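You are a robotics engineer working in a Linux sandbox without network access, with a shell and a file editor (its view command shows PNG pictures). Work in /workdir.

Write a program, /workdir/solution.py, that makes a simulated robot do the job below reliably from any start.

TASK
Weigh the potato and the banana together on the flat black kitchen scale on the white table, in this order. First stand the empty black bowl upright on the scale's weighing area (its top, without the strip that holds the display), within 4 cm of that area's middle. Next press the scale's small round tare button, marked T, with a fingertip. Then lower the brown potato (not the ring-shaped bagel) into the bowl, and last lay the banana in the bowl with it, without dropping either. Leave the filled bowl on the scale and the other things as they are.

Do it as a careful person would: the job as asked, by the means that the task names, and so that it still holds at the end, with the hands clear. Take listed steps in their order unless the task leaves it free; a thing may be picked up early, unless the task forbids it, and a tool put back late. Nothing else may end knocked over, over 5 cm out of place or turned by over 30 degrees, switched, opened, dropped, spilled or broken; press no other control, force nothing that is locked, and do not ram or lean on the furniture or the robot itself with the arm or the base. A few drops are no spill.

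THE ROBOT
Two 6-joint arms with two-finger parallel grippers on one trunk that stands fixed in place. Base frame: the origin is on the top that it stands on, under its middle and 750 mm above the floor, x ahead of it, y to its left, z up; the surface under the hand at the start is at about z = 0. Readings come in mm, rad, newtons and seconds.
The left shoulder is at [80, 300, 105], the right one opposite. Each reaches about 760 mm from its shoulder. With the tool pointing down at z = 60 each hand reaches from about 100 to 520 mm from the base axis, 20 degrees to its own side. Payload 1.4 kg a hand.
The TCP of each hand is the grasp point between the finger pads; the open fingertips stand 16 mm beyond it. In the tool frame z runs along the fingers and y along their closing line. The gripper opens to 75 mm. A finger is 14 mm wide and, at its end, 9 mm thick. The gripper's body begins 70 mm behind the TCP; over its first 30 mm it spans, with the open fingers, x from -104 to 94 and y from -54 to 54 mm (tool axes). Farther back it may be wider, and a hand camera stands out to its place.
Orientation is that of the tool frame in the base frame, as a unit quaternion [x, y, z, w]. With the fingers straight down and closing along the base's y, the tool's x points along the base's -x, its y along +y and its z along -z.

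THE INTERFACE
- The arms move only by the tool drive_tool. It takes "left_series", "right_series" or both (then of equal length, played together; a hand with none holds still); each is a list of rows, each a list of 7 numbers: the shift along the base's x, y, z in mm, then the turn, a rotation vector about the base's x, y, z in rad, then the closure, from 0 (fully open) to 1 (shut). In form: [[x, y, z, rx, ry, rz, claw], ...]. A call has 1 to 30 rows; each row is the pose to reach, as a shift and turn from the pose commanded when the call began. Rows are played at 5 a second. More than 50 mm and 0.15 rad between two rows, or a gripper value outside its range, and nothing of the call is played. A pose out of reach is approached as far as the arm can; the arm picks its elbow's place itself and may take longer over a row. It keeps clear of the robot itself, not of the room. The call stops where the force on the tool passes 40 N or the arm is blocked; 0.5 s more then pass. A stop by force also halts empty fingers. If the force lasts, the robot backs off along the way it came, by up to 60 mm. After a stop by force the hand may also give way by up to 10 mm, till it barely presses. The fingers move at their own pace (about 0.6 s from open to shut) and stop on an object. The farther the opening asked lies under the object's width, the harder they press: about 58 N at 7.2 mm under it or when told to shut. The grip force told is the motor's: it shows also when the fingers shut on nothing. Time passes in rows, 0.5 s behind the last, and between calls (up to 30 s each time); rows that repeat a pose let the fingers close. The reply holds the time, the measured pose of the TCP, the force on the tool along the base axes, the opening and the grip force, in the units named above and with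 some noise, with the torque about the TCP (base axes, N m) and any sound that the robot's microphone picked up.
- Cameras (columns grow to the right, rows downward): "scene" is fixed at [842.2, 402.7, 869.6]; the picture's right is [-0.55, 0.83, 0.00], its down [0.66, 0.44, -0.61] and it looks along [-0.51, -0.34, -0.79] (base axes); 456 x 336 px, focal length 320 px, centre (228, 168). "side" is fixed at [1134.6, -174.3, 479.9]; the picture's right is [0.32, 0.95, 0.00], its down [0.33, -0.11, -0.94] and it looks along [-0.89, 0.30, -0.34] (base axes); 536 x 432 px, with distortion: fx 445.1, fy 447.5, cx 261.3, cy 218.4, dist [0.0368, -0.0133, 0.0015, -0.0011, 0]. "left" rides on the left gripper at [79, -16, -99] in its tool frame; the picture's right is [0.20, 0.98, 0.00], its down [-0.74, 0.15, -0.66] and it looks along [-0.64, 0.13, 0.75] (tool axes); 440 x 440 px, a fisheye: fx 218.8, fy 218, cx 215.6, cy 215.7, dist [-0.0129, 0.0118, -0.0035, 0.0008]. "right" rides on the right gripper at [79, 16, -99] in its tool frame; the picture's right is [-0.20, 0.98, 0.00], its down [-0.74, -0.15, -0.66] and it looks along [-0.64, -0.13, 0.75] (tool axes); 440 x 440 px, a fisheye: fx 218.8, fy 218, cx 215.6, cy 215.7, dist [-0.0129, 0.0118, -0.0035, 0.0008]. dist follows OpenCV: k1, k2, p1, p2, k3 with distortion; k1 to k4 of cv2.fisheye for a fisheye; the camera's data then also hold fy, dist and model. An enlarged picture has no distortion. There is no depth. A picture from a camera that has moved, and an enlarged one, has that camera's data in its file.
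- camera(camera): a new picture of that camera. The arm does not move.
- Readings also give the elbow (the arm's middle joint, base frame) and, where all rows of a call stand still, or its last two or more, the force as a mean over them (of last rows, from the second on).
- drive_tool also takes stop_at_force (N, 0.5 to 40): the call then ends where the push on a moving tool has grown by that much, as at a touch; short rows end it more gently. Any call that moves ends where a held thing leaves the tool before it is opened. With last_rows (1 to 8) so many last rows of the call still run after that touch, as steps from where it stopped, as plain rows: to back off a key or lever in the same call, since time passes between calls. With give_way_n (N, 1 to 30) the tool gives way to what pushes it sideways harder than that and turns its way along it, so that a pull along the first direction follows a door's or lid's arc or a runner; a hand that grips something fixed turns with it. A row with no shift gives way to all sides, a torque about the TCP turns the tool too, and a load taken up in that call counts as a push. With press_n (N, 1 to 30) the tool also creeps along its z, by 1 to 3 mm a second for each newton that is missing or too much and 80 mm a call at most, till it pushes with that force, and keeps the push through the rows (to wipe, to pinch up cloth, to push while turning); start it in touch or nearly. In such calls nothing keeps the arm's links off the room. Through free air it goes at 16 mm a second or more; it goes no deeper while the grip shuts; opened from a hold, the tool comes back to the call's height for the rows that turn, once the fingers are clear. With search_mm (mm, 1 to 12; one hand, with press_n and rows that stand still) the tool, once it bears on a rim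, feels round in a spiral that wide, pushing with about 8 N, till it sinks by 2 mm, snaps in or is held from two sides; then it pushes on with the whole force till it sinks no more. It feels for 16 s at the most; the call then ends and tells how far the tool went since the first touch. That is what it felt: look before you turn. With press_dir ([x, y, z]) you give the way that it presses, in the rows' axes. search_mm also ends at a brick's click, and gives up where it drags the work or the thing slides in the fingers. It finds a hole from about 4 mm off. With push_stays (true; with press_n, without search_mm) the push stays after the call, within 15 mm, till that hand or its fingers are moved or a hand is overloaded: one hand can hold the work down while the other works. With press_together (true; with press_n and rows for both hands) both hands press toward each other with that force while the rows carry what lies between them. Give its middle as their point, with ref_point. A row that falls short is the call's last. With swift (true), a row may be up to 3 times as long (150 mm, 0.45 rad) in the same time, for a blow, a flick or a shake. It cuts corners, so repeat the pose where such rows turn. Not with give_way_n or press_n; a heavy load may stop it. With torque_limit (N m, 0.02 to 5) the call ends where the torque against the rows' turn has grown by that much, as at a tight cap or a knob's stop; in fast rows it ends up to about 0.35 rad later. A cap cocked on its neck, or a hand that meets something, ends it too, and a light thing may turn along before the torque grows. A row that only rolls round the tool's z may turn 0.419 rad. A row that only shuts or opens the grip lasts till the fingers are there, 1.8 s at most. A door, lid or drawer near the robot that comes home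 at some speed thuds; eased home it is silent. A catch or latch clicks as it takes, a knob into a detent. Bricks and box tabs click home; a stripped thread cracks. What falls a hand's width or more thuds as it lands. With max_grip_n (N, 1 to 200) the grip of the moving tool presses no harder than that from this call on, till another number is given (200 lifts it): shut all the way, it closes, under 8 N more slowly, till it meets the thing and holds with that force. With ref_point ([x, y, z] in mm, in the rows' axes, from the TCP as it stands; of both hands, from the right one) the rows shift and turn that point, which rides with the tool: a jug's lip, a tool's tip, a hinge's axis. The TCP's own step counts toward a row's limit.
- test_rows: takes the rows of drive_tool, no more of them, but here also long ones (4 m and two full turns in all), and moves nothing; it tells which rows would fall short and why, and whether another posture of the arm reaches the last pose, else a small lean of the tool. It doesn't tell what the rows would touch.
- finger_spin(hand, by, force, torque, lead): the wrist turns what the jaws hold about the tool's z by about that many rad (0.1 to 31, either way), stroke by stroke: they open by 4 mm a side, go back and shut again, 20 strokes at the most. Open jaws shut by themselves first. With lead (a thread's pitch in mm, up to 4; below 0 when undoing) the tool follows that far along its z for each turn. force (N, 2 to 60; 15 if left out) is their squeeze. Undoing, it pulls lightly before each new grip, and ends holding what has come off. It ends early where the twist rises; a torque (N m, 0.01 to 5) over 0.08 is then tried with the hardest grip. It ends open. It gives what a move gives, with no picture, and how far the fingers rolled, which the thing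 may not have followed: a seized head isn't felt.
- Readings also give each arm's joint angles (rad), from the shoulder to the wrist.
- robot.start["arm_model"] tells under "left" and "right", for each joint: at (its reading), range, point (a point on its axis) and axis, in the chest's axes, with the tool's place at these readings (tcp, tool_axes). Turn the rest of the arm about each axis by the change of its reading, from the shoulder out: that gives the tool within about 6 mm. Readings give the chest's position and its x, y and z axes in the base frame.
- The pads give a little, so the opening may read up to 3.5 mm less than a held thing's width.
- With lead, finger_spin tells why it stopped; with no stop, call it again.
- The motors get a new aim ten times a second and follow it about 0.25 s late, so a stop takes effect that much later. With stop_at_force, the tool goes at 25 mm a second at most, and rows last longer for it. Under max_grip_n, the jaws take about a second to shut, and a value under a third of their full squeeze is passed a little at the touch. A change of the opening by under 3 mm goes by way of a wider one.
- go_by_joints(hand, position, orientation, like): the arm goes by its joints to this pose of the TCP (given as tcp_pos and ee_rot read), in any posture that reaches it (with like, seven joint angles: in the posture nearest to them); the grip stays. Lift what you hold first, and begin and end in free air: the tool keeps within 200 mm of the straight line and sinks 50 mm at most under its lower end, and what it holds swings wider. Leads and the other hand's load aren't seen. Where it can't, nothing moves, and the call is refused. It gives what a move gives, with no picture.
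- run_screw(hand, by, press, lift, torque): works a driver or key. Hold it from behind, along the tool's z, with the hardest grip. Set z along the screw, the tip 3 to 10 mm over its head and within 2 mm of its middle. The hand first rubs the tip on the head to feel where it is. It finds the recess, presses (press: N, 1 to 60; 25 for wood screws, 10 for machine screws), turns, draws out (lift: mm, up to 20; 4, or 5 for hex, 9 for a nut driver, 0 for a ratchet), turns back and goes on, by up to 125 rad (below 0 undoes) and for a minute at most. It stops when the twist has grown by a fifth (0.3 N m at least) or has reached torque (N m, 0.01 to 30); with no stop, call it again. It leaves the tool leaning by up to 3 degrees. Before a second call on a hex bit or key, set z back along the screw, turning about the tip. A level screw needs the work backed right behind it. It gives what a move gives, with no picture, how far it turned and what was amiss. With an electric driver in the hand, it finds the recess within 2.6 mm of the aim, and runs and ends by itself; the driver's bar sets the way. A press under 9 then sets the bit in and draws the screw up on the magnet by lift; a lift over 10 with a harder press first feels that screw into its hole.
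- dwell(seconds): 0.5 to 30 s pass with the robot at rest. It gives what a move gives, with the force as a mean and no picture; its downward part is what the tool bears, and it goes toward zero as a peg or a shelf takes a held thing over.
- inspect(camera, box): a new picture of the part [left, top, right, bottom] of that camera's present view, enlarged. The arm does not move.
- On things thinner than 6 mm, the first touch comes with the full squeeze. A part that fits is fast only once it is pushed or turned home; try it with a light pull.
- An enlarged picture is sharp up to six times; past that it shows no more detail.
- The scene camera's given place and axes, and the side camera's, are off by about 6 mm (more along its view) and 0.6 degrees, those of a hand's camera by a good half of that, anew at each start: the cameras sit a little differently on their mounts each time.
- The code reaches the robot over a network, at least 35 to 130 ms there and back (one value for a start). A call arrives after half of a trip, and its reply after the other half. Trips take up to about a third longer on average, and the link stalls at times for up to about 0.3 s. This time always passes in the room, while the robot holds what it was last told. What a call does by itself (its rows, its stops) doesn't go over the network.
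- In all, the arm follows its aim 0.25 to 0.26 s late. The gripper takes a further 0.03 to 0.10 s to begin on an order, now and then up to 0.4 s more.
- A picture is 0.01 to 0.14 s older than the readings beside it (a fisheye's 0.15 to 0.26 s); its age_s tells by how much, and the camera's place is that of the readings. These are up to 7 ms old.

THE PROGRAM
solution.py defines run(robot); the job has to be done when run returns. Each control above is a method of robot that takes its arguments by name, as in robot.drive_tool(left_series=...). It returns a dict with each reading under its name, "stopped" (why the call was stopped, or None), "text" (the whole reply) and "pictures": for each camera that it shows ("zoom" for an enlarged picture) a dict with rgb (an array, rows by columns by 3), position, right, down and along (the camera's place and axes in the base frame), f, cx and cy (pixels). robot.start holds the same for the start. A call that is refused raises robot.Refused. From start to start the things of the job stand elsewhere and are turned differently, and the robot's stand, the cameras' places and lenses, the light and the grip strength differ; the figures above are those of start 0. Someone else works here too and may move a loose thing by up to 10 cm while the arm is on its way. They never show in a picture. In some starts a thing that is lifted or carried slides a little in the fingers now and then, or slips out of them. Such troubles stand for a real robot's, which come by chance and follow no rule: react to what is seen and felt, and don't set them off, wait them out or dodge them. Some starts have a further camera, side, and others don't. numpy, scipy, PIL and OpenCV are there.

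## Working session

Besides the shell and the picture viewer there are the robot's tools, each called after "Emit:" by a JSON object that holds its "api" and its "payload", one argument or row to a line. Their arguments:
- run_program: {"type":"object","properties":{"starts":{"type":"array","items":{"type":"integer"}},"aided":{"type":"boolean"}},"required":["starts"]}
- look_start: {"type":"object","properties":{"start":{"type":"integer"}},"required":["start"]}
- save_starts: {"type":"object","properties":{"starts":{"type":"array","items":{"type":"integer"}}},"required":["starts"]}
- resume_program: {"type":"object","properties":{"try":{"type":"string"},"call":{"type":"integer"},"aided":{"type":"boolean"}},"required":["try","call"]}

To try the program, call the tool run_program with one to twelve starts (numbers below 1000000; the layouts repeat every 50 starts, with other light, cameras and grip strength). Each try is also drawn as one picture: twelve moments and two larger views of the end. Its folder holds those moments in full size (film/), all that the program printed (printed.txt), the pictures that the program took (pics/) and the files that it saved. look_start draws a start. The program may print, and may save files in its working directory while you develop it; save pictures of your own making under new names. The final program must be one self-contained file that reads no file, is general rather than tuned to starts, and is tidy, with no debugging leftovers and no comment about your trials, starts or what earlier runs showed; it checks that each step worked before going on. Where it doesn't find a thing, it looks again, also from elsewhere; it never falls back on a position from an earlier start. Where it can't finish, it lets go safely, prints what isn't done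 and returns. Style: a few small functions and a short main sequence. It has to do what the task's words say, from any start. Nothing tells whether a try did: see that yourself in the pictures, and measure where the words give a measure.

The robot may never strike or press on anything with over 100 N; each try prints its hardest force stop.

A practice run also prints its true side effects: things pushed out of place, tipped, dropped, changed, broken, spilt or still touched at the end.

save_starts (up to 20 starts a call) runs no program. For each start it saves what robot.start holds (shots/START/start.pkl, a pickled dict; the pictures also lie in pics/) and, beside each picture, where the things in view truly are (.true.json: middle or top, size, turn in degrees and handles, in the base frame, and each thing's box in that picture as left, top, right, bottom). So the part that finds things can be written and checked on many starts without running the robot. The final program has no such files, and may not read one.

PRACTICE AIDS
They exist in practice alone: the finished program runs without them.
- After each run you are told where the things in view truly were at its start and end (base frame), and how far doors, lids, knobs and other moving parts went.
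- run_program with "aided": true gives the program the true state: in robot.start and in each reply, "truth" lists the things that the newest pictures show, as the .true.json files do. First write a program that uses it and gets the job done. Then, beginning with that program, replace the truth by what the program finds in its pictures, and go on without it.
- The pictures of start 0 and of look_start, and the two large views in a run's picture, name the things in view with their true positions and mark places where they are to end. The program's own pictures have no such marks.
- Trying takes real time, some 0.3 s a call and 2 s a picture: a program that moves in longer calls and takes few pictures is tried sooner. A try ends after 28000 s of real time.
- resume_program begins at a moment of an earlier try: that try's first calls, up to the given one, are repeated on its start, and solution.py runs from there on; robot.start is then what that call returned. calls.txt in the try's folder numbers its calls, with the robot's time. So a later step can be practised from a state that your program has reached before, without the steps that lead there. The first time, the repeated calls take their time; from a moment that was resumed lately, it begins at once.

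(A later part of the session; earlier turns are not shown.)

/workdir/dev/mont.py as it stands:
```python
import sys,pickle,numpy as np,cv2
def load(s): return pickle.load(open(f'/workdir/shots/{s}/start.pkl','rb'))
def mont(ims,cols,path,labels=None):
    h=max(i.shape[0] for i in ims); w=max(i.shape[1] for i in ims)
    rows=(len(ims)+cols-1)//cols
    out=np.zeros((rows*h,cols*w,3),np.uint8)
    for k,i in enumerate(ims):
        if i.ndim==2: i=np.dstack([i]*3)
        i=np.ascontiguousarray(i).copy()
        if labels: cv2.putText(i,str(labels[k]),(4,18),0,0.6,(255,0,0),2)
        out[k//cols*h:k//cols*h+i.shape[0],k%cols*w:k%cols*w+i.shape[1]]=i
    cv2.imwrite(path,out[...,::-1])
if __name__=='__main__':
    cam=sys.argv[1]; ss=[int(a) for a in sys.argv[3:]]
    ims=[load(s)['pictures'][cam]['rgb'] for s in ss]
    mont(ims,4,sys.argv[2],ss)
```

View /workdir/view/a.png

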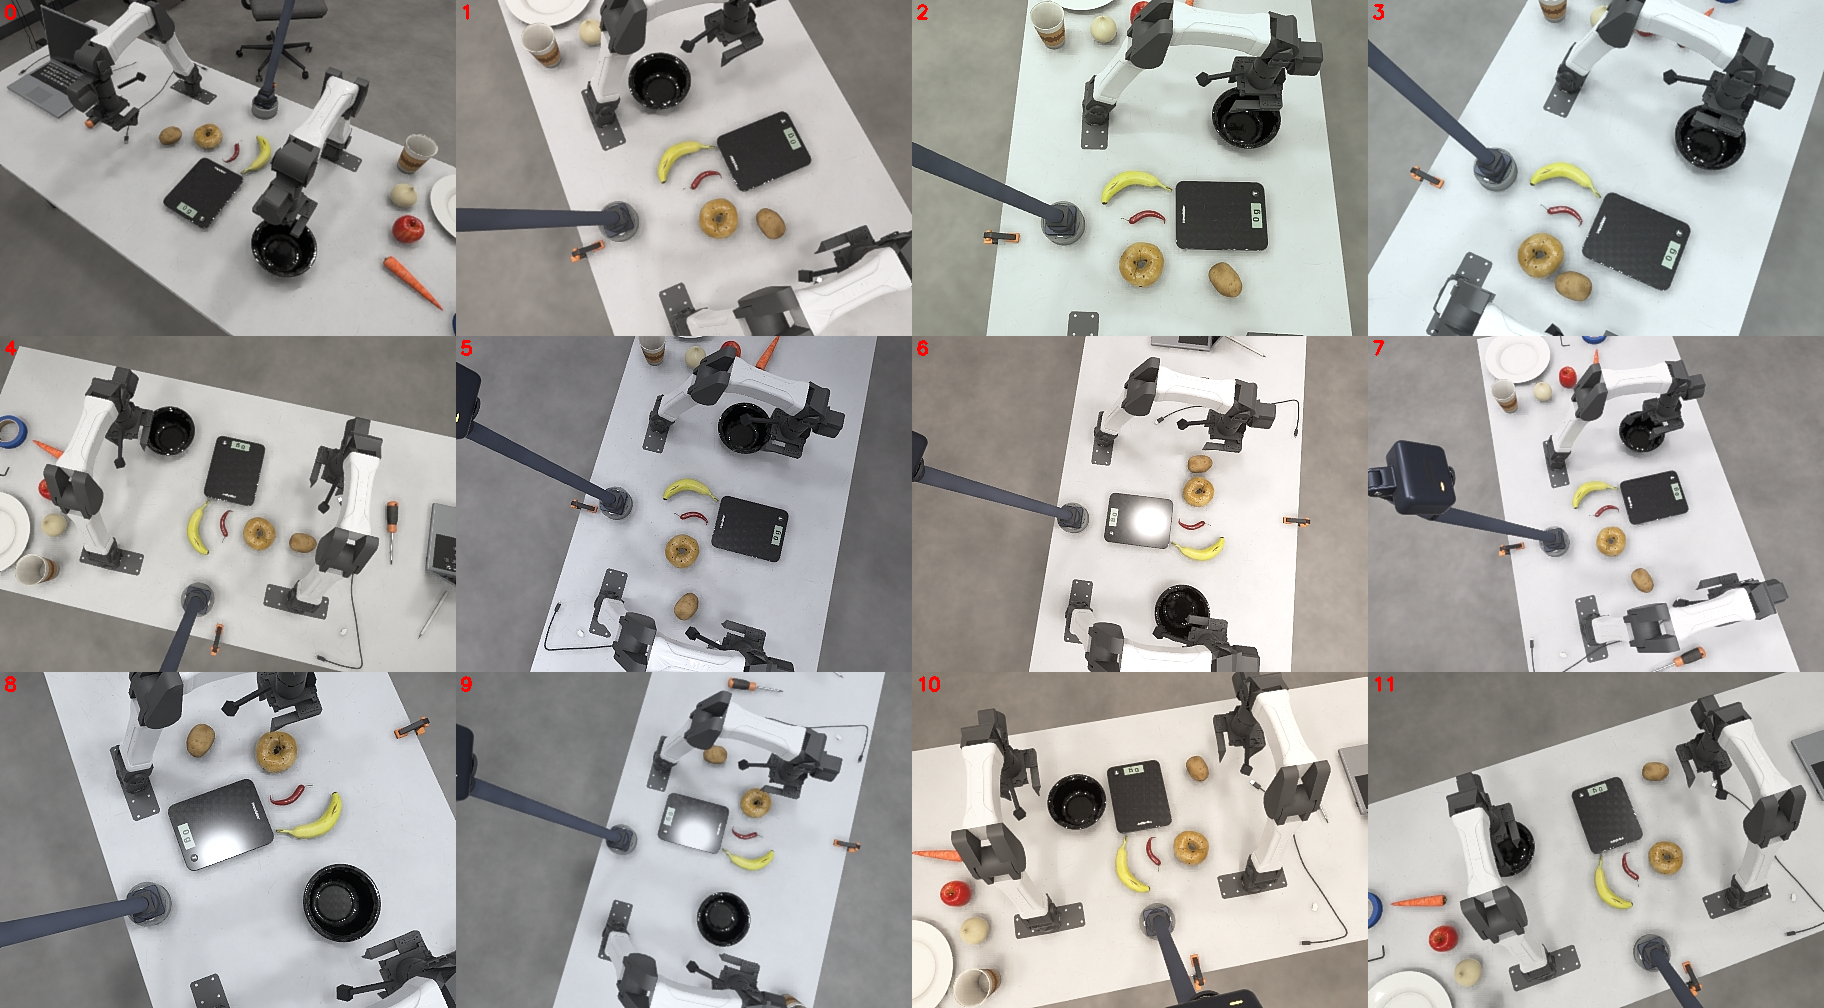

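Emit:
{"api": "save_starts", "payload": {
  "starts": [20,21,22,23,24,25,26,27,28,29,50,56,58,64,53,60,62,66,69,59]
}}

```text
shots/20: start.pkl, pics/000_scene.true.json, pics/000_right.true.json, pics/000_left.true.json, pics/000_side.true.json
shots/21: start.pkl, pics/000_scene.true.json, pics/000_right.true.json, pics/000_left.true.json, pics/000_side.true.json
shots/22: start.pkl, pics/000_scene.true.json, pics/000_right.true.json, pics/000_left.true.json, pics/000_side.true.json
shots/23: start.pkl, pics/000_scene.true.json, pics/000_right.true.json, pics/000_left.true.json, pics/000_side.true.json
shots/24: start.pkl, pics/000_scene.true.json, pics/000_right.true.json, pics/000_left.true.json, pics/000_side.true.json
shots/25: start.pkl, pics/000_scene.true.json, pics/000_right.true.json, pics/000_left.true.json, pics/000_side.true.json
shots/26: start.pkl, pics/000_scene.true.json, pics/000_right.true.json, pics/000_left.true.json, pics/000_side.true.json
shots/27: start.pkl, pics/000_scene.true.json, pics/000_right.true.json, pics/000_left.true.json, pics/000_side.true.json
shots/28: start.pkl, pics/000_scene.true.json, pics/000_right.true.json, pics/000_left.true.json, pics/000_side.true.json
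shots/29: start.pkl, pics/000_scene.true.json, pics/000_right.true.json, pics/000_left.true.json, pics/000_side.true.json
shots/50: start.pkl, pics/000_scene.true.json, pics/000_right.true.json, pics/000_left.true.json, pics/000_side.true.json
shots/56: start.pkl, pics/000_scene.true.json, pics/000_right.true.json, pics/000_left.true.json, pics/000_side.true.json
shots/58: start.pkl, pics/000_scene.true.json, pics/000_right.true.json, pics/000_left.true.json, pics/000_side.true.json
shots/64: start.pkl, pics/000_scene.true.json, pics/000_right.true.json, pics/000_left.true.json, pics/000_side.true.json
shots/53: start.pkl, pics/000_scene.true.json, pics/000_right.true.json, pics/000_left.true.json, pics/000_side.true.json
shots/60: start.pkl, pics/000_scene.true.json, pics/000_right.true.json, pics/000_left.true.json, pics/000_side.true.json
shots/62: start.pkl, pics/000_scene.true.json, pics/000_right.true.json, pics/000_left.true.json, pics/000_side.true.json
shots/66: start.pkl, pics/000_scene.true.json, pics/000_right.true.json, pics/000_left.true.json, pics/000_side.true.json
shots/69: start.pkl, pics/000_scene.true.json, pics/000_right.true.json, pics/000_left.true.json, pics/000_side.true.json
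shots/59: start.pkl, pics/000_scene.true.json, pics/000_right.true.json, pics/000_left.true.json, pics/000_side.true.json
```

```bash
cd /workdir; python3 dev/mont.py scene view/a.png 12 13 14 15 16 17 18 19 20 21 22 23;python3 dev/mont.py scene view/b.png 24 25 26 27 28 29 50 56 58 64 53 60;  python3 dev/mont.py left view/c.png 1 2 4 5 6 8 11 14 
cat > dev/lay.py <<'E'
import json,pickle,glob,sys
for s in sys.argv[1:]:
    T={}
    for f in glob.glob(f'/workdir/shots/{s}/pics/*.true.json'):
        for t in json.load(open(f))['things']: T[t['name']]=t
    st=pickle.load(open(f'/workdir/shots/{s}/start.pkl','rb'))
    g=lambda n,k:(T[n][k][:2] if k!='yaw' else T[n][k]) if n in T else None
    print(s,len(st['pictures']),st['pictures']['scene']['position'].round(),st['pictures']['scene']['f'],st['left_tcp_pos'],st['right_tcp_pos'],'bowl',g('takeout bowl','centre'),'pan',g('kitchen scale pan','top'),g('kitchen scale pan','yaw'),'pot',g('potato','centre'),g('potato','yaw'),'ban',g('banana','centre'),'bag',g('raisin bagel','centre'))
E
python3 dev/lay.py 20 21 22 23 24 25 26 27 28 29 50 56 58 64 53 60 62 66 69 59
```

```text
20 4 [ 254.  -80. 1088.] 322.5 [399.4, 297.5, 117.0] [399.7, -297.5, 130.3] bowl [299.0, 356.0] pan [412.0, 30.0] 90.0 pot [413.0, -238.0] 99.0 ban [205.0, 108.0] bag [240.0, -93.0]
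21 4 [ 240. -129. 1039.] 383.9 [399.1, 297.9, 120.0] [396.8, -297.9, 131.5] bowl [326.0, 210.0] pan [412.0, -20.0] 90.0 pot [480.0, -170.0] 30.0 ban [205.0, 58.0] bag [240.0, -143.0]
22 4 [ 236. -211. 1054.] 343.9 [397.9, 297.3, 131.5] [397.4, -297.4, 131.1] bowl [341.0, 312.0] pan [412.0, 80.0] 90.0 pot [318.0, -197.0] -55.0 ban [205.0, 158.0] bag [240.0, -43.0]
23 4 [  78. -105. 1064.] 436.8 [399.2, 297.5, 126.8] [398.1, -297.5, 131.0] bowl [287.0, 274.0] pan [362.0, 30.0] 90.0 pot [408.0, -217.0] -42.0 ban [155.0, 108.0] bag [190.0, -93.0]
24 4 [ 322. -271. 1096.] 432.6 [398.2, 297.4, 132.2] [397.7, -297.6, 131.2] bowl [494.0, 291.0] pan [412.0, 30.0] 90.0 pot [296.0, -229.0] 74.0 ban [205.0, 108.0] bag [240.0, -93.0]
25 4 [  62.  407. 1109.] 441.3 [398.0, 297.3, 131.6] [399.2, -297.5, 130.8] bowl [426.0, 376.0] pan [362.0, 80.0] 90.0 pot [333.0, -186.0] -30.0 ban [155.0, 158.0] bag [190.0, -43.0]
26 4 [ 228.  395. 1049.] 320.2 [398.6, 297.4, 131.6] [398.5, -297.5, 130.8] bowl [337.0, 327.0] pan [412.0, 30.0] 90.0 pot [457.0, -255.0] -33.0 ban [205.0, 108.0] bag [240.0, -93.0]
27 4 [ 175. -128. 1050.] 381.6 [398.3, 297.5, 131.9] [399.3, -297.4, 130.7] bowl [289.0, 304.0] pan [412.0, 30.0] 90.0 pot [449.0, -144.0] 101.0 ban [205.0, 108.0] bag [240.0, -93.0]
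28 4 [ 494. -108. 1109.] 461.6 [397.8, 296.9, 131.7] [398.3, -297.5, 131.2] bowl [510.0, 298.0] pan [412.0, 30.0] 90.0 pot [416.0, -156.0] -54.0 ban [205.0, 108.0] bag [240.0, -93.0]
29 4 [ 231.  -71. 1101.] 312.0 [399.0, 297.4, 129.7] [398.2, -298.1, 130.8] bowl [307.0, 323.0] pan [412.0, 30.0] 90.0 pot [318.0, -278.0] -129.0 ban [205.0, 108.0] bag [240.0, -93.0]
50 4 [ 491. -245. 1066.] 424.8 [399.4, 297.4, 121.6] [398.4, -297.0, 130.8] bowl [476.0, 327.0] pan [412.0, 30.0] 90.0 pot [314.0, -204.0] 154.0 ban [205.0, 108.0] bag [240.0, -93.0]
56 4 [ -34.   40. 1008.] 420.4 [398.8, 297.1, 131.7] [398.3, -297.4, 131.4] bowl [390.0, -253.0] pan [238.0, 20.0] -90.0 pot [405.0, 239.0] -168.0 ban [445.0, -58.0] bag [410.0, 143.0]
58 4 [-44. -96. 968.] 407.8 [397.1, 297.1, 132.5] [397.9, -297.4, 131.0] bowl [408.0, -147.0] pan [238.0, 120.0] -90.0 pot [244.0, 332.0] 40.0 ban [445.0, 42.0] bag [410.0, 243.0]
64 4 [  42.  276. 1104.] 460.5 [187.0, 625.6, 109.0] [398.8, -297.4, 130.9] bowl [331.0, 422.0] pan [412.0, 80.0] 90.0 pot [412.0, -190.0] 10.0 ban [205.0, 158.0] bag [240.0, -43.0]
53 4 [ -76. -117. 1071.] 388.0 [398.5, 297.0, 133.4] [397.4, -297.0, 131.8] bowl [448.0, 273.0] pan [362.0, -20.0] 90.0 pot [288.0, -174.0] 4.0 ban [155.0, 58.0] bag [190.0, -143.0]
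60 4 [ 216. -143. 1035.] 336.8 [396.8, 297.4, 132.8] [398.5, -298.3, 131.0] bowl [377.0, 164.0] pan [362.0, -20.0] 90.0 pot [431.0, -216.0] 12.0 ban [155.0, 58.0] bag [190.0, -143.0]
62 4 [ 118.  274. 1526.] 461.6 [399.0, 296.9, 133.2] [397.2, -297.6, 131.7] bowl [426.0, 396.0] pan [412.0, 30.0] 90.0 pot [266.0, -287.0] -72.0 ban [205.0, 108.0] bag [240.0, -93.0]
66 4 [  81.  525. 1431.] 461.6 [398.3, 297.6, 131.5] [399.2, -297.8, 131.0] bowl [399.0, 354.0] pan [362.0, 80.0] 90.0 pot [270.0, -229.0] 111.0 ban [155.0, 158.0] bag [190.0, -43.0]
69 4 [ 348.  -91. 1048.] 418.9 [399.0, 297.7, 132.0] [399.0, -297.2, 131.3] bowl [248.0, 303.0] pan [362.0, 30.0] 90.0 pot [256.0, -199.0] 116.0 ban [155.0, 108.0] bag [190.0, -93.0]
59 4 [  48. -190.  983.] 418.4 [397.7, 297.1, 131.9] [398.5, -297.7, 131.1] bowl [391.0, -161.0] pan [238.0, 120.0] -90.0 pot [231.0, 371.0] 9.0 ban [445.0, 42.0] bag [410.0, 243.0]
```

View /workdir/view/a.png

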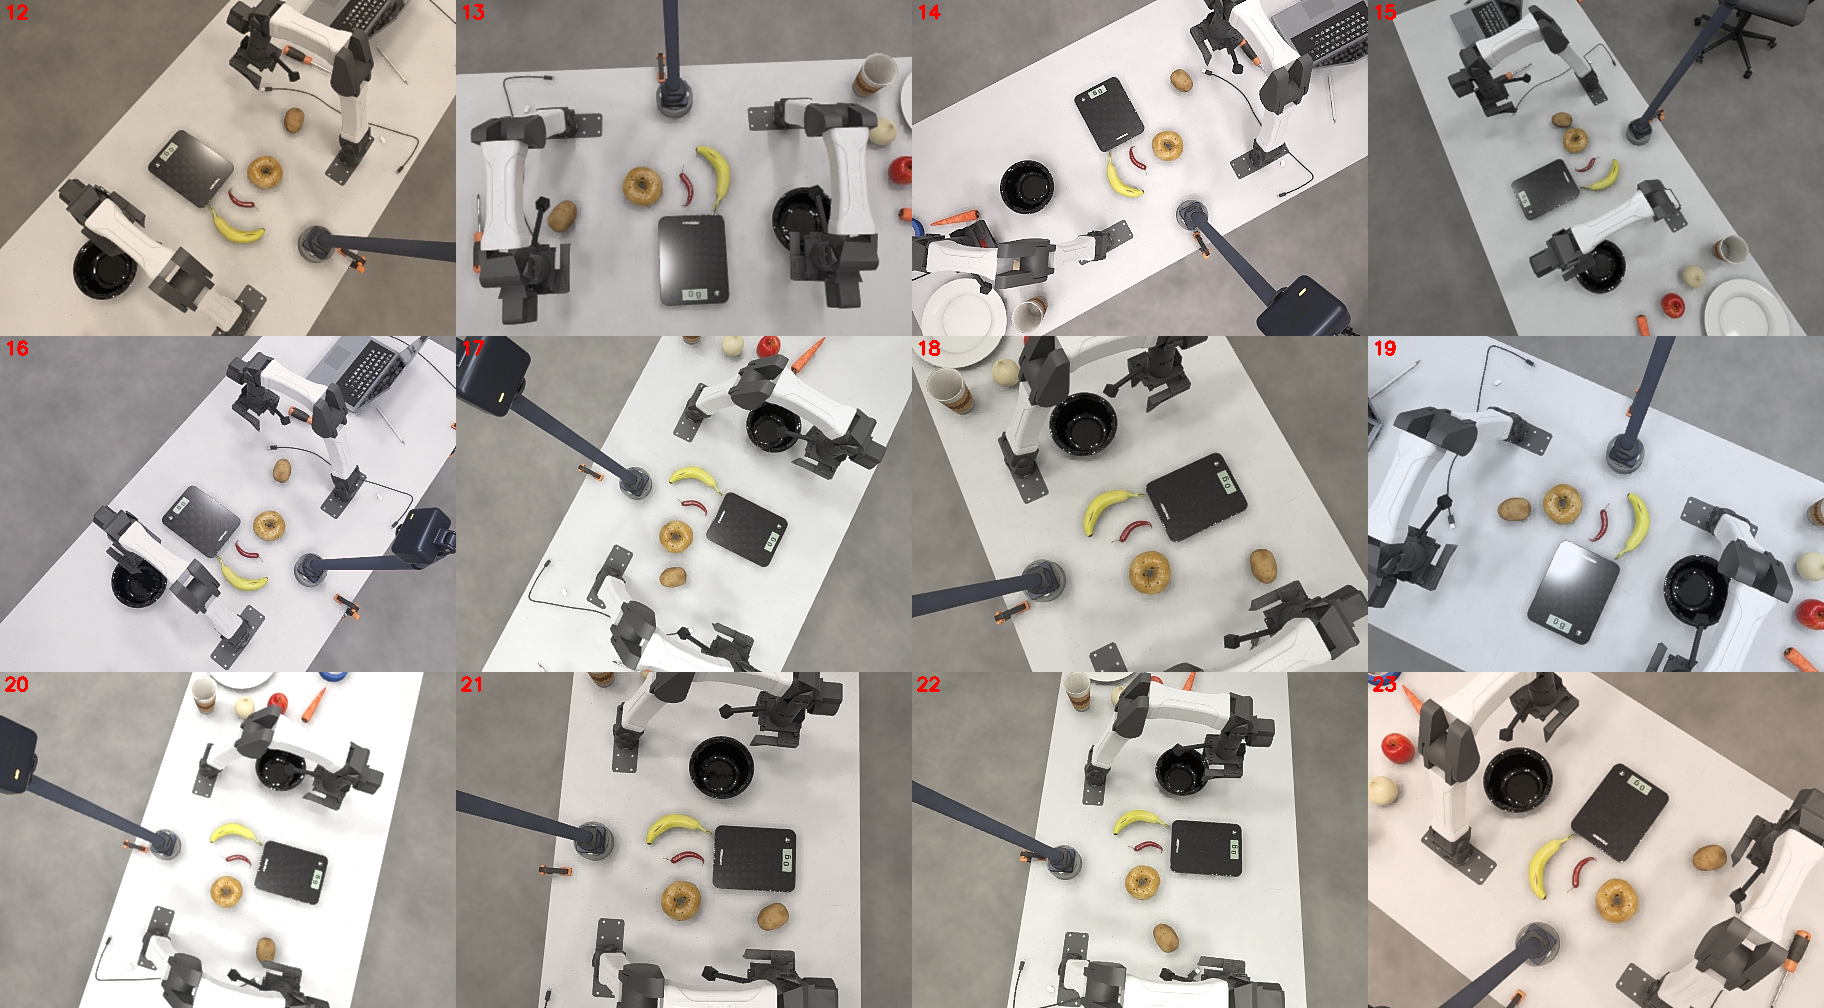

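View /workdir/view/b.png

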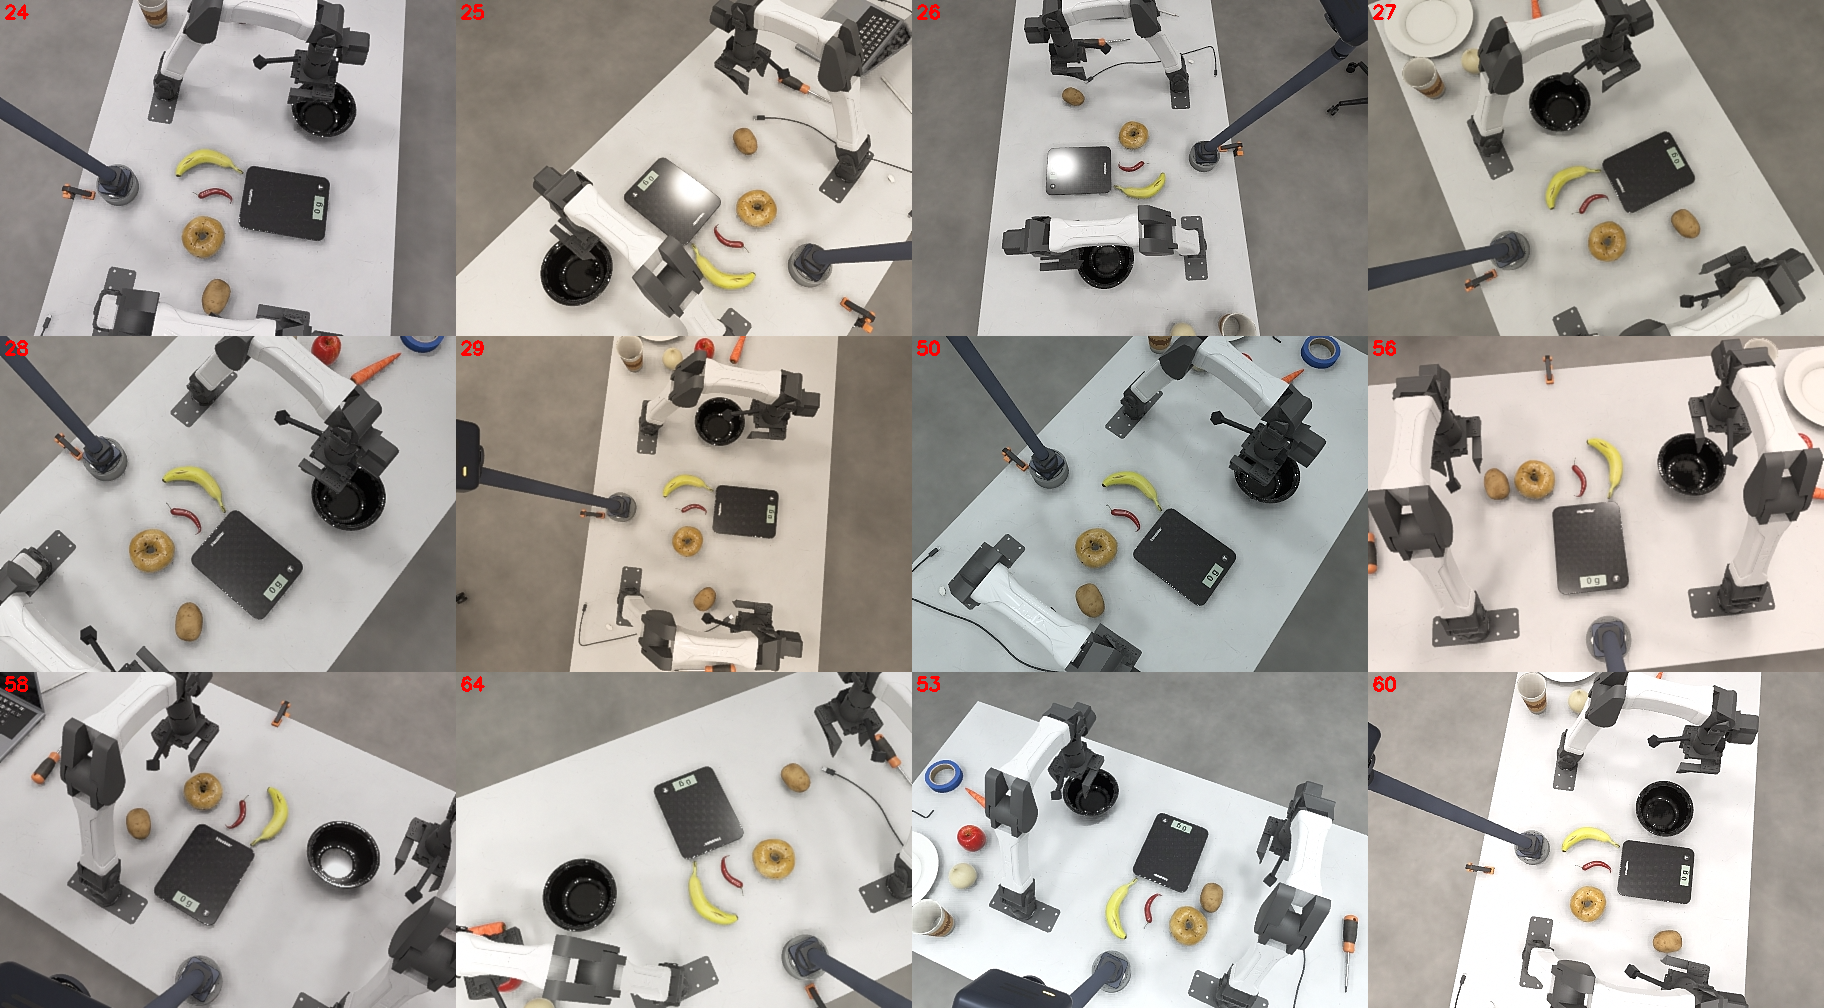

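View /workdir/view/c.png

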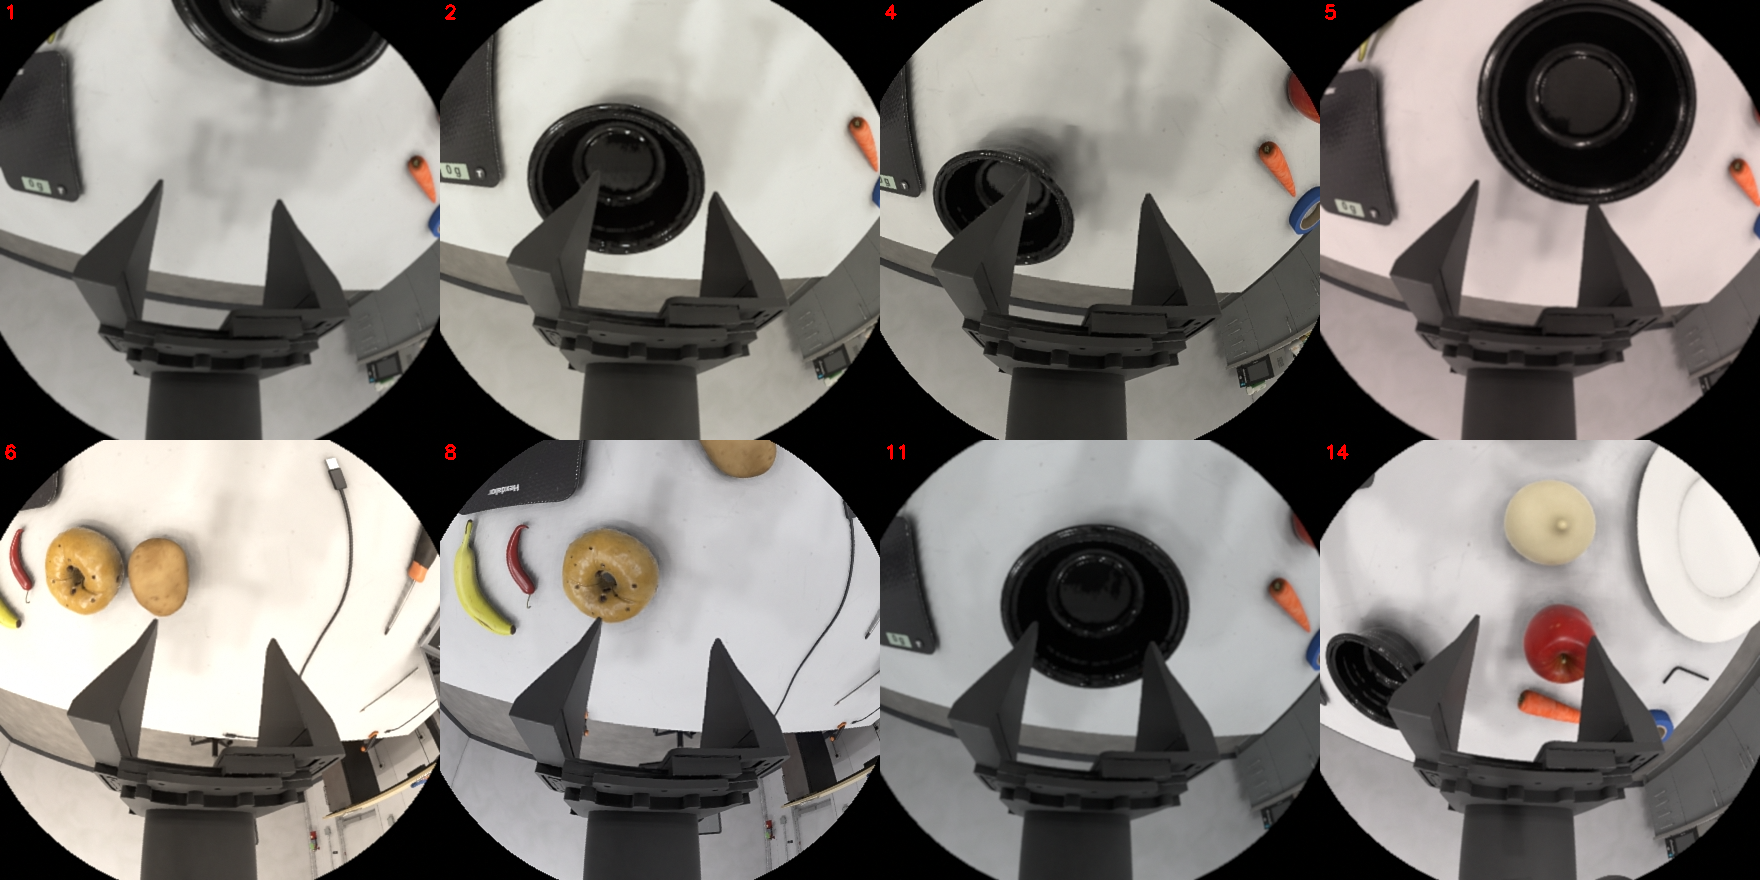

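```bash
cd /workdir; cat > dev/kin.py <<'E'
import numpy as np,pickle
from scipy.spatial.transform import Rotation as Rot
class Arm:
    def __init__(s,st,hand):
        m=st['arm_model'][hand]; k=[0,1,3,4,5,6]
        c=np.array(st['chest position'])
        s.at=np.array(m['at'])[k]; s.rng=np.array(m['range'])[k]
        s.pt=np.array(m['point'])[k]+c; s.ax=np.array(m['axis'])[k]; s.ax/=np.linalg.norm(s.ax,axis=1)[:,None]
        s.tcp=np.array(m['tcp'])+c; s.R=Rot.from_matrix(np.array(m['tool_axes']).T).as_matrix()
    def fk(s,q):
        R=np.eye(3); t=np.zeros(3); P=[];A=[]
        Rs=Rot.from_rotvec(s.ax*(q-s.at)[:,None]).as_matrix()
        for i in range(6):
            P.append(R@s.pt[i]+t); A.append(R@s.ax[i])
            t=R@(s.pt[i]-Rs[i]@s.pt[i])+t; R=R@Rs[i]
        return R@s.tcp+t,R@s.R,np.array(P),np.array(A)
    def ik(s,p,R,q0=None):
        q=s.at.copy() if q0 is None else np.array(q0,float)
        for it in range(60):
            pp,RR,P,A=s.fk(q)
            e=np.r_[p-pp,200*Rot.from_matrix(R@RR.T).as_rotvec()]
            if np.linalg.norm(e)<0.05: break
            J=np.vstack([np.cross(A,pp-P).T,200*A.T])
            dq=np.linalg.solve(J.T@J+30*np.eye(6),J.T@e)
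            q=q+dq*min(1,0.4/np.abs(dq).max())
        return q,np.linalg.norm(e),np.minimum(q-s.rng[:,0],s.rng[:,1]-q)
DOWN=np.diag([-1.,1,-1])
if __name__=='__main__':
    st=pickle.load(open('shots/1/start.pkl','rb'))
    a=Arm(st,'left')
    print(a.fk(a.at)[0],st['left_tcp_pos'])
    for lean in [-15,0,10,20,30,45]:
        print('lean',lean)
        for z in [20,60,100,130,160,200,250,300]:
            row=[]
            for r in range(100,680,40):
                R=Rot.from_rotvec([0,-np.radians(lean),0]).as_matrix()@DOWN
                q,e,m=a.ik(np.array([60+r,300,z]),R)
                row.append('  -- ' if e>1 else '%5.2f'%m.min())
            print('%4d'%z,' '.join(row))
    print('    ',' '.join('%5d'%r for r in range(100,680,40)))
E
python3 dev/kin.py
```

```text
[396.8 296.9 132.6] [396.7, 296.9, 132.7]
lean -15
  20  0.47  0.48  0.46  0.42  0.36  0.28  0.18  0.02   --    --    --    --    --    --    -- 
  60  0.28  0.30  0.29  0.27  0.22  0.14  0.04 -0.14   --    --    --    --    --    --    -- 
 100  0.10  0.13  0.13  0.11  0.07 -0.01 -0.12 -0.37   --    --    --    --    --    --    -- 
 130 -0.02  0.01  0.01 -0.01 -0.05 -0.13 -0.26   --    --    --    --    --    --    --    -- 
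 160 -0.14 -0.11 -0.10 -0.12 -0.17 -0.26 -0.43   --    --    --    --    --    --    --    -- 
 200 -0.29 -0.27 -0.27 -0.29 -0.35 -0.47   --    --    --    --    --    --    --    --    -- 
 250 -0.49 -0.47 -0.48 -0.53 -0.64   --    --    --    --    --    --    --    --    --    -- 
 300 -0.70 -0.71 -0.75 -0.94   --    --    --    --    --    --    --    --    --    --    -- 
lean 0
  20  0.46  0.58  0.65  0.65  0.63  0.58  0.52  0.43  0.30  0.07   --    --    --    --    -- 
  60  0.35  0.43  0.47  0.48  0.47  0.43  0.37  0.28  0.15   --    --    --    --    --    -- 
 100  0.19  0.26  0.30  0.32  0.31  0.28  0.22  0.13 -0.05   --    --    --    --    --    -- 
 130  0.07  0.14  0.18  0.20  0.19  0.16  0.10 -0.01 -0.33   --    --    --    --    --    -- 
 160 -0.04  0.03  0.06  0.08  0.07  0.04 -0.03 -0.17   --    --    --    --    --    --    -- 
 200 -0.18 -0.13 -0.09 -0.08 -0.10 -0.14 -0.24   --    --    --    --    --    --    --    -- 
 250 -0.37 -0.32 -0.30 -0.30 -0.34 -0.44   --    --    --    --    --    --    --    --    -- 
 300 -0.57 -0.55 -0.55 -0.59   --    --    --    --    --    --    --    --    --    --    -- 
lean 10
  20  0.38  0.47  0.58  0.71  0.81  0.79  0.75  0.68  0.60  0.47  0.25   --    --    --    -- 
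  60  0.39  0.50  0.58  0.62  0.64  0.63  0.59  0.54  0.45  0.32   --    --    --    --    -- 
 100  0.24  0.34  0.41  0.46  0.48  0.47  0.44  0.38  0.29  0.12   --    --    --    --    -- 
 130  0.13  0.23  0.30  0.34  0.36  0.35  0.32  0.26  0.16 -0.17   --    --    --    --    -- 
 160  0.03  0.12  0.18  0.22  0.24  0.23  0.20  0.13 -0.01   --    --    --    --    --    -- 
 200 -0.10 -0.03  0.03  0.06  0.08  0.06  0.02 -0.09   --    --    --    --    --    --    -- 
 250 -0.27 -0.21 -0.17 -0.14 -0.14 -0.18 -0.29   --    --    --    --    --    --    --    -- 
 300 -0.47 -0.42 -0.39 -0.39 -0.44   --    --    --    --    --    --    --    --    --    -- 
lean 20
  20  0.30  0.36  0.45  0.56  0.70  0.84  0.98  0.94  0.87  0.79  0.67  0.46   --    --    -- 
  60  0.41  0.52  0.59  0.69  0.81  0.83  0.82  0.78  0.73  0.64  0.52  0.17   --    --    -- 
 100  0.28  0.42  0.52  0.60  0.65  0.66  0.66  0.63  0.58  0.49  0.33   --    --    --    -- 
 130  0.19  0.31  0.41  0.48  0.53  0.55  0.54  0.51  0.45  0.35  0.12   --    --    --    -- 
 160  0.10  0.21  0.30  0.37  0.41  0.43  0.42  0.39  0.32  0.20   --    --    --    --    -- 
 200 -0.02  0.08  0.16  0.22  0.25  0.27  0.25  0.21  0.12   --    --    --    --    --    -- 
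 250 -0.17 -0.09 -0.03  0.02  0.05  0.05  0.02 -0.07   --    --    --    --    --    --    -- 
 300 -0.35 -0.28 -0.23 -0.20 -0.20 -0.24   --    --    --    --    --    --    --    --    -- 
lean 30
  20  0.24  0.26  0.32  0.41  0.53  0.66  0.81  0.98  1.15  1.09  1.00  0.89  0.70   --    -- 
  60  0.38  0.42  0.47  0.55  0.65  0.78  0.92  1.04  1.00  0.94  0.86  0.74  0.44   --    -- 
 100  0.32  0.48  0.63  0.70  0.80  0.86  0.88  0.88  0.85  0.79  0.71  0.57   --    --    -- 
 130  0.24  0.39  0.52  0.62  0.70  0.74  0.76  0.76  0.73  0.68  0.58  0.40   --    --    -- 
 160  0.17  0.30  0.42  0.51  0.58  0.62  0.64  0.64  0.61  0.55  0.44   --    --    --    -- 
 200  0.07  0.19  0.29  0.37  0.43  0.47  0.48  0.48  0.44  0.36  0.14   --    --    --    -- 
 250 -0.07  0.03  0.12  0.19  0.24  0.27  0.27  0.25  0.18   --    --    --    --    --    -- 
 300 -0.23 -0.14 -0.07 -0.01  0.02  0.04  0.01 -0.08   --    --    --    --    --    --    -- 
lean 45
  20 -0.16  0.13  0.13  0.18  0.28  0.40  0.53  0.68  0.85  1.02  1.22  1.40  1.30  1.00  0.37
  60 -0.00  0.23  0.29  0.33  0.41  0.51  0.64  0.78  0.93  1.11  1.30  1.27  1.16  0.88   -- 
 100  0.13  0.32  0.46  0.49  0.56  0.65  0.76  0.89  1.04  1.21  1.19  1.12  1.02  0.69   -- 
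 130  0.22  0.38  0.56  0.61  0.67  0.76  0.86  0.99  1.14  1.12  1.08  1.01  0.89  0.41   -- 
 160  0.27  0.44  0.59  0.73  0.80  0.88  0.98  1.01  1.02  1.00  0.96  0.89  0.75   --    -- 
 200  0.20  0.35  0.48  0.60  0.70  0.78  0.83  0.86  0.86  0.84  0.79  0.70  0.35   --    -- 
 250  0.10  0.23  0.34  0.44  0.53  0.59  0.63  0.66  0.65  0.62  0.55  0.33   --    --    -- 
 300 -0.03  0.09  0.19  0.27  0.34  0.40  0.43  0.44  0.42  0.35   --    --    --    --    -- 
       100   140   180   220   260   300   340   380   420   460   500   540   580   620   660
```

```bash
cd /workdir; cat > dev/base.py <<'E'
import numpy as np, pickle, cv2, time
from scipy.spatial.transform import Rotation as Rot
DOWN=np.diag([-1.,1,-1])
BASE={'left':np.array([60.,300]),'right':np.array([60.,-300])}
def project(p,P):
    P=np.asarray(P,float); d=P-p['position']; x,y,z=d@p['right'],d@p['down'],d@p['along']
    fy=p.get('fy',p['f'])
    if p.get('model')=='fisheye':
        r=np.hypot(x,y)+1e-9; t=np.arctan2(r,z); k=p['dist']
        s=t*(1+k[0]*t**2+k[1]*t**4+k[2]*t**6+k[3]*t**8)/r
        return np.stack([p['cx']+p['f']*x*s,p['cy']+fy*y*s],-1)
    return np.stack([p['cx']+p['f']*x/z,p['cy']+fy*y/z],-1)
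def ori(hand,pos,lean,roll=0):
    d=np.asarray(pos[:2])-BASE[hand]; az=np.arctan2(d[1],d[0])
    return (Rot.from_rotvec([0,0,az])*Rot.from_rotvec([0,-np.radians(lean),0])*Rot.from_rotvec([0,0,np.radians(roll)])).as_matrix()@DOWN
class Bot:
    def __init__(s,robot):
        s.r=robot; s.last=robot.start; s.log=[('start',robot.start)]; s.claw={'left':0,'right':0}
    def pose(s,h): return np.array(s.last[h+'_tcp_pos']),Rot.from_quat(s.last[h+'_ee_rot']).as_matrix()
    def rec(s,tag,rep):
        s.log.append((tag,rep))
        if 'left_tcp_pos' in rep: s.last=rep
        return rep
    def move(s,h,pos=None,R=None,claw=None,step=30,tag='',hold=0,**kw):
        p0,R0=s.pose(h)
        d=np.zeros(3) if pos is None else np.array(pos)-p0
        w=np.zeros(3) if R is None else Rot.from_matrix(R@R0.T).as_rotvec()
        if claw is not None: s.claw[h]=claw
        n=int(min(30-hold,max(1,np.ceil(np.linalg.norm(d)/step),np.ceil(np.linalg.norm(w)/0.12))))
        rows=[[*map(float,d*k/n),*map(float,w*k/n),s.claw[h]] for k in list(range(1,n+1))+[n]*hold]
        t=time.time()
        rep=s.rec(tag or 'move',s.r.drive_tool(**{h+'_series':rows},**kw))
        p,R1=s.pose(h)
        print(tag,h,'t',rep['clock'],'pos',p,'err',None if pos is None else (p-pos).round(1),None if R is None else np.degrees(Rot.from_matrix(R1@R.T).as_rotvec()).round(1),'F',rep[h+'_contact_force'],'open',rep[h+'_opening'],rep[h+'_grip_force'],rep['stopped'],list(rep.get('pictures',{})),'%.1fs'%(time.time()-t))
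        return rep
    def cam(s,c,tag=''):
        return s.rec(tag or 'cam',s.r.camera(camera=c))['pictures'][c]
    def zoom(s,c,pic,P,half,tag=''):
        u,v=project(pic,P)
        H,W=pic['rgb'].shape[:2]
        box=[int(max(0,u-half)),int(max(0,v-half)),int(min(W,u+half)),int(min(H,v+half))]
        return s.rec(tag or 'zoom',s.r.inspect(camera=c,box=box))['pictures']['zoom']
    def save(s): pickle.dump(s.log,open('log.pkl','wb'))
E
cat dev/base.py - > solution.py <<'E'
def run(robot):
    b=Bot(robot)
    try:
        T={t['name']:t for t in robot.start['truth']} if isinstance(robot.start['truth'],list) else robot.start['truth']
        print(T.keys())
        P=robot.start['pictures']
        for c in ['scene','side']:
            b.zoom(c,P[c],[205,108,16],45,c+'ban')
            b.zoom(c,P[c],[240,309,35],55,c+'bowl')
            b.zoom(c,P[c],[500,50,18],35,c+'btn')
        print(b.log[-1][1]['text'])
        b.zoom('side',P['side'],[400,297,200],80,'grip')
        rep=b.move('left',[400,297,150],claw=1,tag='shut',hold=3); print(rep['text']); print(rep.keys())
        b.zoom('side',P['side'],[400,297,200],80,'grip')
        b.cam('left','shut')
        for pos,lean,roll in [([430,120,170],20,0),([470,60,150],30,0),([470,60,90],30,0),([400,30,80],10,0),([400,30,80],10,60),([400,30,80],10,-60),([400,30,160],15,0),([260,100,140],5,0),([260,100,80],0,0)]:
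            b.move('left',pos,ori('left',pos,lean,roll),tag='go')
            b.move('left',pos,ori('left',pos,lean,roll),tag='fix')
            b.cam('left','view')
            b.zoom('side',P['side'],np.array(pos)+[0,0,50],70,'sideview')
    finally:
        b.save()
E
```

```text
(no output)
```

Emit:
{"api": "run_program", "payload": {
  "starts": [1],
  "aided": true
}}

```text
start 1: the program ran to its end; ended at 31 s after 46 calls; force stops 0; side effects: none; picture: runs/003_start1/film.png
truly, at the start (base frame, mm): takeout bowl middle [240.0, 309.0, 35.0], turned 125.0 degrees; kitchen scale pan top [412.0, 30.0, 18.0], turned 90.0 degrees; kitchen scale tare button middle [516.0, 85.0, 19.0], slid to -0.0 (shut 0.0, open 2.0); potato middle [358.0, -155.0, 24.0], turned -81.0 degrees; banana middle [205.0, 108.0, 16.0]; wide usb plug middle [404.0, -338.0, 3.0], turned 40.0 degrees; cross screwdriver middle [340.0, -510.0, 15.0], turned -172.0 degrees; raisin bagel middle [240.0, -93.0, 19.0]; kitchen scale middle [430.0, 30.0, 9.0], turned 90.0 degrees; chilli middle [241.0, 22.0, 9.0], turned 180.0 degrees; long usb cable middle [112.0, -420.0, 2.0]; carrot middle [360.0, 650.0, 16.0], turned -105.0 degrees; apple middle [230.0, 590.0, 33.0], turned -150.0 degrees; laptop power button middle [280.0, -629.0, 9.0], slid to -0.0 (shut 0.0, open 2.0); onion middle [120.0, 550.0, 39.0], turned -170.0 degrees
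truly, at the end (base frame, mm): takeout bowl middle [240.0, 309.0, 35.0], turned 125.0 degrees; kitchen scale pan top [412.0, 30.0, 18.0], turned 90.0 degrees; kitchen scale tare button middle [516.0, 85.0, 19.0], slid to -0.0 (shut 0.0, open 2.0); potato middle [358.0, -155.0, 24.0], turned -81.0 degrees; banana middle [205.0, 108.0, 16.0]; chilli middle [241.0, 22.0, 9.0], turned 180.0 degrees; wide usb plug middle [404.0, -338.0, 3.0], turned 40.0 degrees; raisin bagel middle [240.0, -93.0, 19.0]; kitchen scale middle [430.0, 30.0, 9.0], turned 90.0 degrees; cross screwdriver middle [340.0, -510.0, 15.0], turned -172.0 degrees; long usb cable middle [112.0, -420.0, 2.0]; laptop power button middle [280.0, -629.0, 9.0], slid to -0.0 (shut 0.0, open 2.0); bar clamp middle [-97.0, -34.0, -60.0], turned 180.0 degrees; clamp release lever middle [-148.0, -34.0, -47.0], turned to -0.0 degrees (shut 0.0, open 20.0)
truly, parts that move: kitchen scale tare button slides from 0 (shut) to 2 (open) mm: -0 at the start, -0 to -0 on the way, -0 at the end; laptop power button slides from 0 (shut) to 2 (open) mm: -0 at the start, -0 to -0 on the way, -0 at the end; clamp release lever turns from 0 (shut) to 20 (open) degrees: -0 at the start, -0 to -0 on the way, -0 at the end
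angles', 'left_elbow', 'right_tcp_pos', 'right_ee_rot', 'right_contact_force', 'right_mean force', 'right_moment', 'right_opening', 'right_grip_force', 'right_joint angles', 'right_elbow', "left joints allow a turn about the tool's z of", 'chest position', 'chest axes', 'truth', 'pictures'])
go left t 4.7 pos [429.7 119.8 170.7] err [-0.3 -0.2  0.7] [0.  0.6 0.1] F [2.8, -1.6, 1.2] open 0.1 36.2 None [] 2.4s
fix left t 5.5 pos [430.1 120.2 168.8] err [ 0.1  0.2 -1.2] [0.2 0.5 0.3] F [5.9, -2.2, 2.8] open 0.1 36.7 None [] 1.0s
go left t 7.0 pos [469.   62.4 152.7] err [-1.   2.4  2.7] [ 0.1 -0.4 -0.1] F [-3.6, 3.5, -2.0] open 0.1 36.2 None [] 1.4s
fix left t 7.8 pos [470.8  59.  150.4] err [ 0.8 -1.   0.4] [-0.1 -0.4 -0.3] F [-2.7, 2.5, -0.2] open 0.1 36.5 None [] 1.0s
go left t 9.3 pos [470.5  60.5  89.8] err [ 0.5  0.5 -0.2] [0.1 0.1 0.1] F [-0.3, -0.6, 2.5] open 0.1 35.8 None [] 1.5s
fix left t 10.1 pos [470.2  59.7  89.4] err [ 0.2 -0.3 -0.6] [0.1 0.1 0.1] F [-3.3, 1.9, -0.8] open 0.1 36.0 None [] 0.9s
go left t 11.9 pos [401.1  30.2  78.6] err [ 1.1  0.2 -1.4] [-0.2 -0.5 -0.2] F [-4.8, 3.9, -1.1] open 0.1 36.2 None [] 1.7s
fix left t 12.8 pos [401.1  29.3  80.5] err [ 1.1 -0.7  0.5] [0.1 0.1 0.1] F [-3.8, 3.2, -1.5] open 0.1 36.2 None [] 1.3s
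go left t 15.4 pos [397.7  30.3  79.5] err [-2.3  0.3 -0.5] [-0.2  0.2 -0.4] F [4.9, -4.1, 0.7] open 0.1 36.0 None [] 2.5s
fix left t 16.2 pos [399.5  29.1  81.1] err [-0.5 -0.9  1.1] [-0.4 -0.2 -0. ] F [-4.9, 3.6, -0.7] open 0.1 36.1 None [] 1.0s
go left t 20.8 pos [400.5  30.9  78.4] err [ 0.5  0.9 -1.6] [-0.4  0.1  0.9] F [4.7, -4.0, 1.6] open 0.1 35.7 None [] 4.3s
fix left t 21.7 pos [400.5  28.8  79.8] err [ 0.5 -1.2 -0.2] [-0.1 -0.3 -0.1] F [-3.3, 4.3, -2.3] open 0.1 35.6 None [] 1.5s
go left t 24.6 pos [399.   30.8 160.9] err [-1.   0.8  0.9] [ 0.2  0.  -0.8] F [5.7, -3.5, 3.4] open 0.1 35.8 None [] 2.9s
fix left t 25.4 pos [400.   30.9 160.7] err [0.  0.9 0.7] [ 0.1  0.2 -0.1] F [-4.0, 3.4, -2.6] open 0.1 36.2 None [] 1.0s
go left t 27.5 pos [259.6  98.3 138. ] err [-0.4 -1.7 -2. ] [-0.2 -0.4  0.3] F [3.5, -2.0, 1.2] open 0.1 36.2 None [] 1.5s
fix left t 28.4 pos [260.4 100.9 139.7] err [ 0.4  0.9 -0.3] [0.1 0.  0.4] F [-2.8, 1.3, -1.5] open 0.1 36.2 None [] 1.5s
go left t 29.6 pos [260.1  99.4  83.9] err [ 0.1 -0.6  3.9] [ 0.3  0.  -0.3] F [-0.6, 0.8, 0.8] open 0.1 35.9 None [] 1.2s
fix left t 30.4 pos [260.  100.3  79.5] err [ 0.   0.3 -0.5] [ 0.   0.1 -0.1] F [0.8, -0.7, 1.5] open 0.1 36.1 None [] 1.0s
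```

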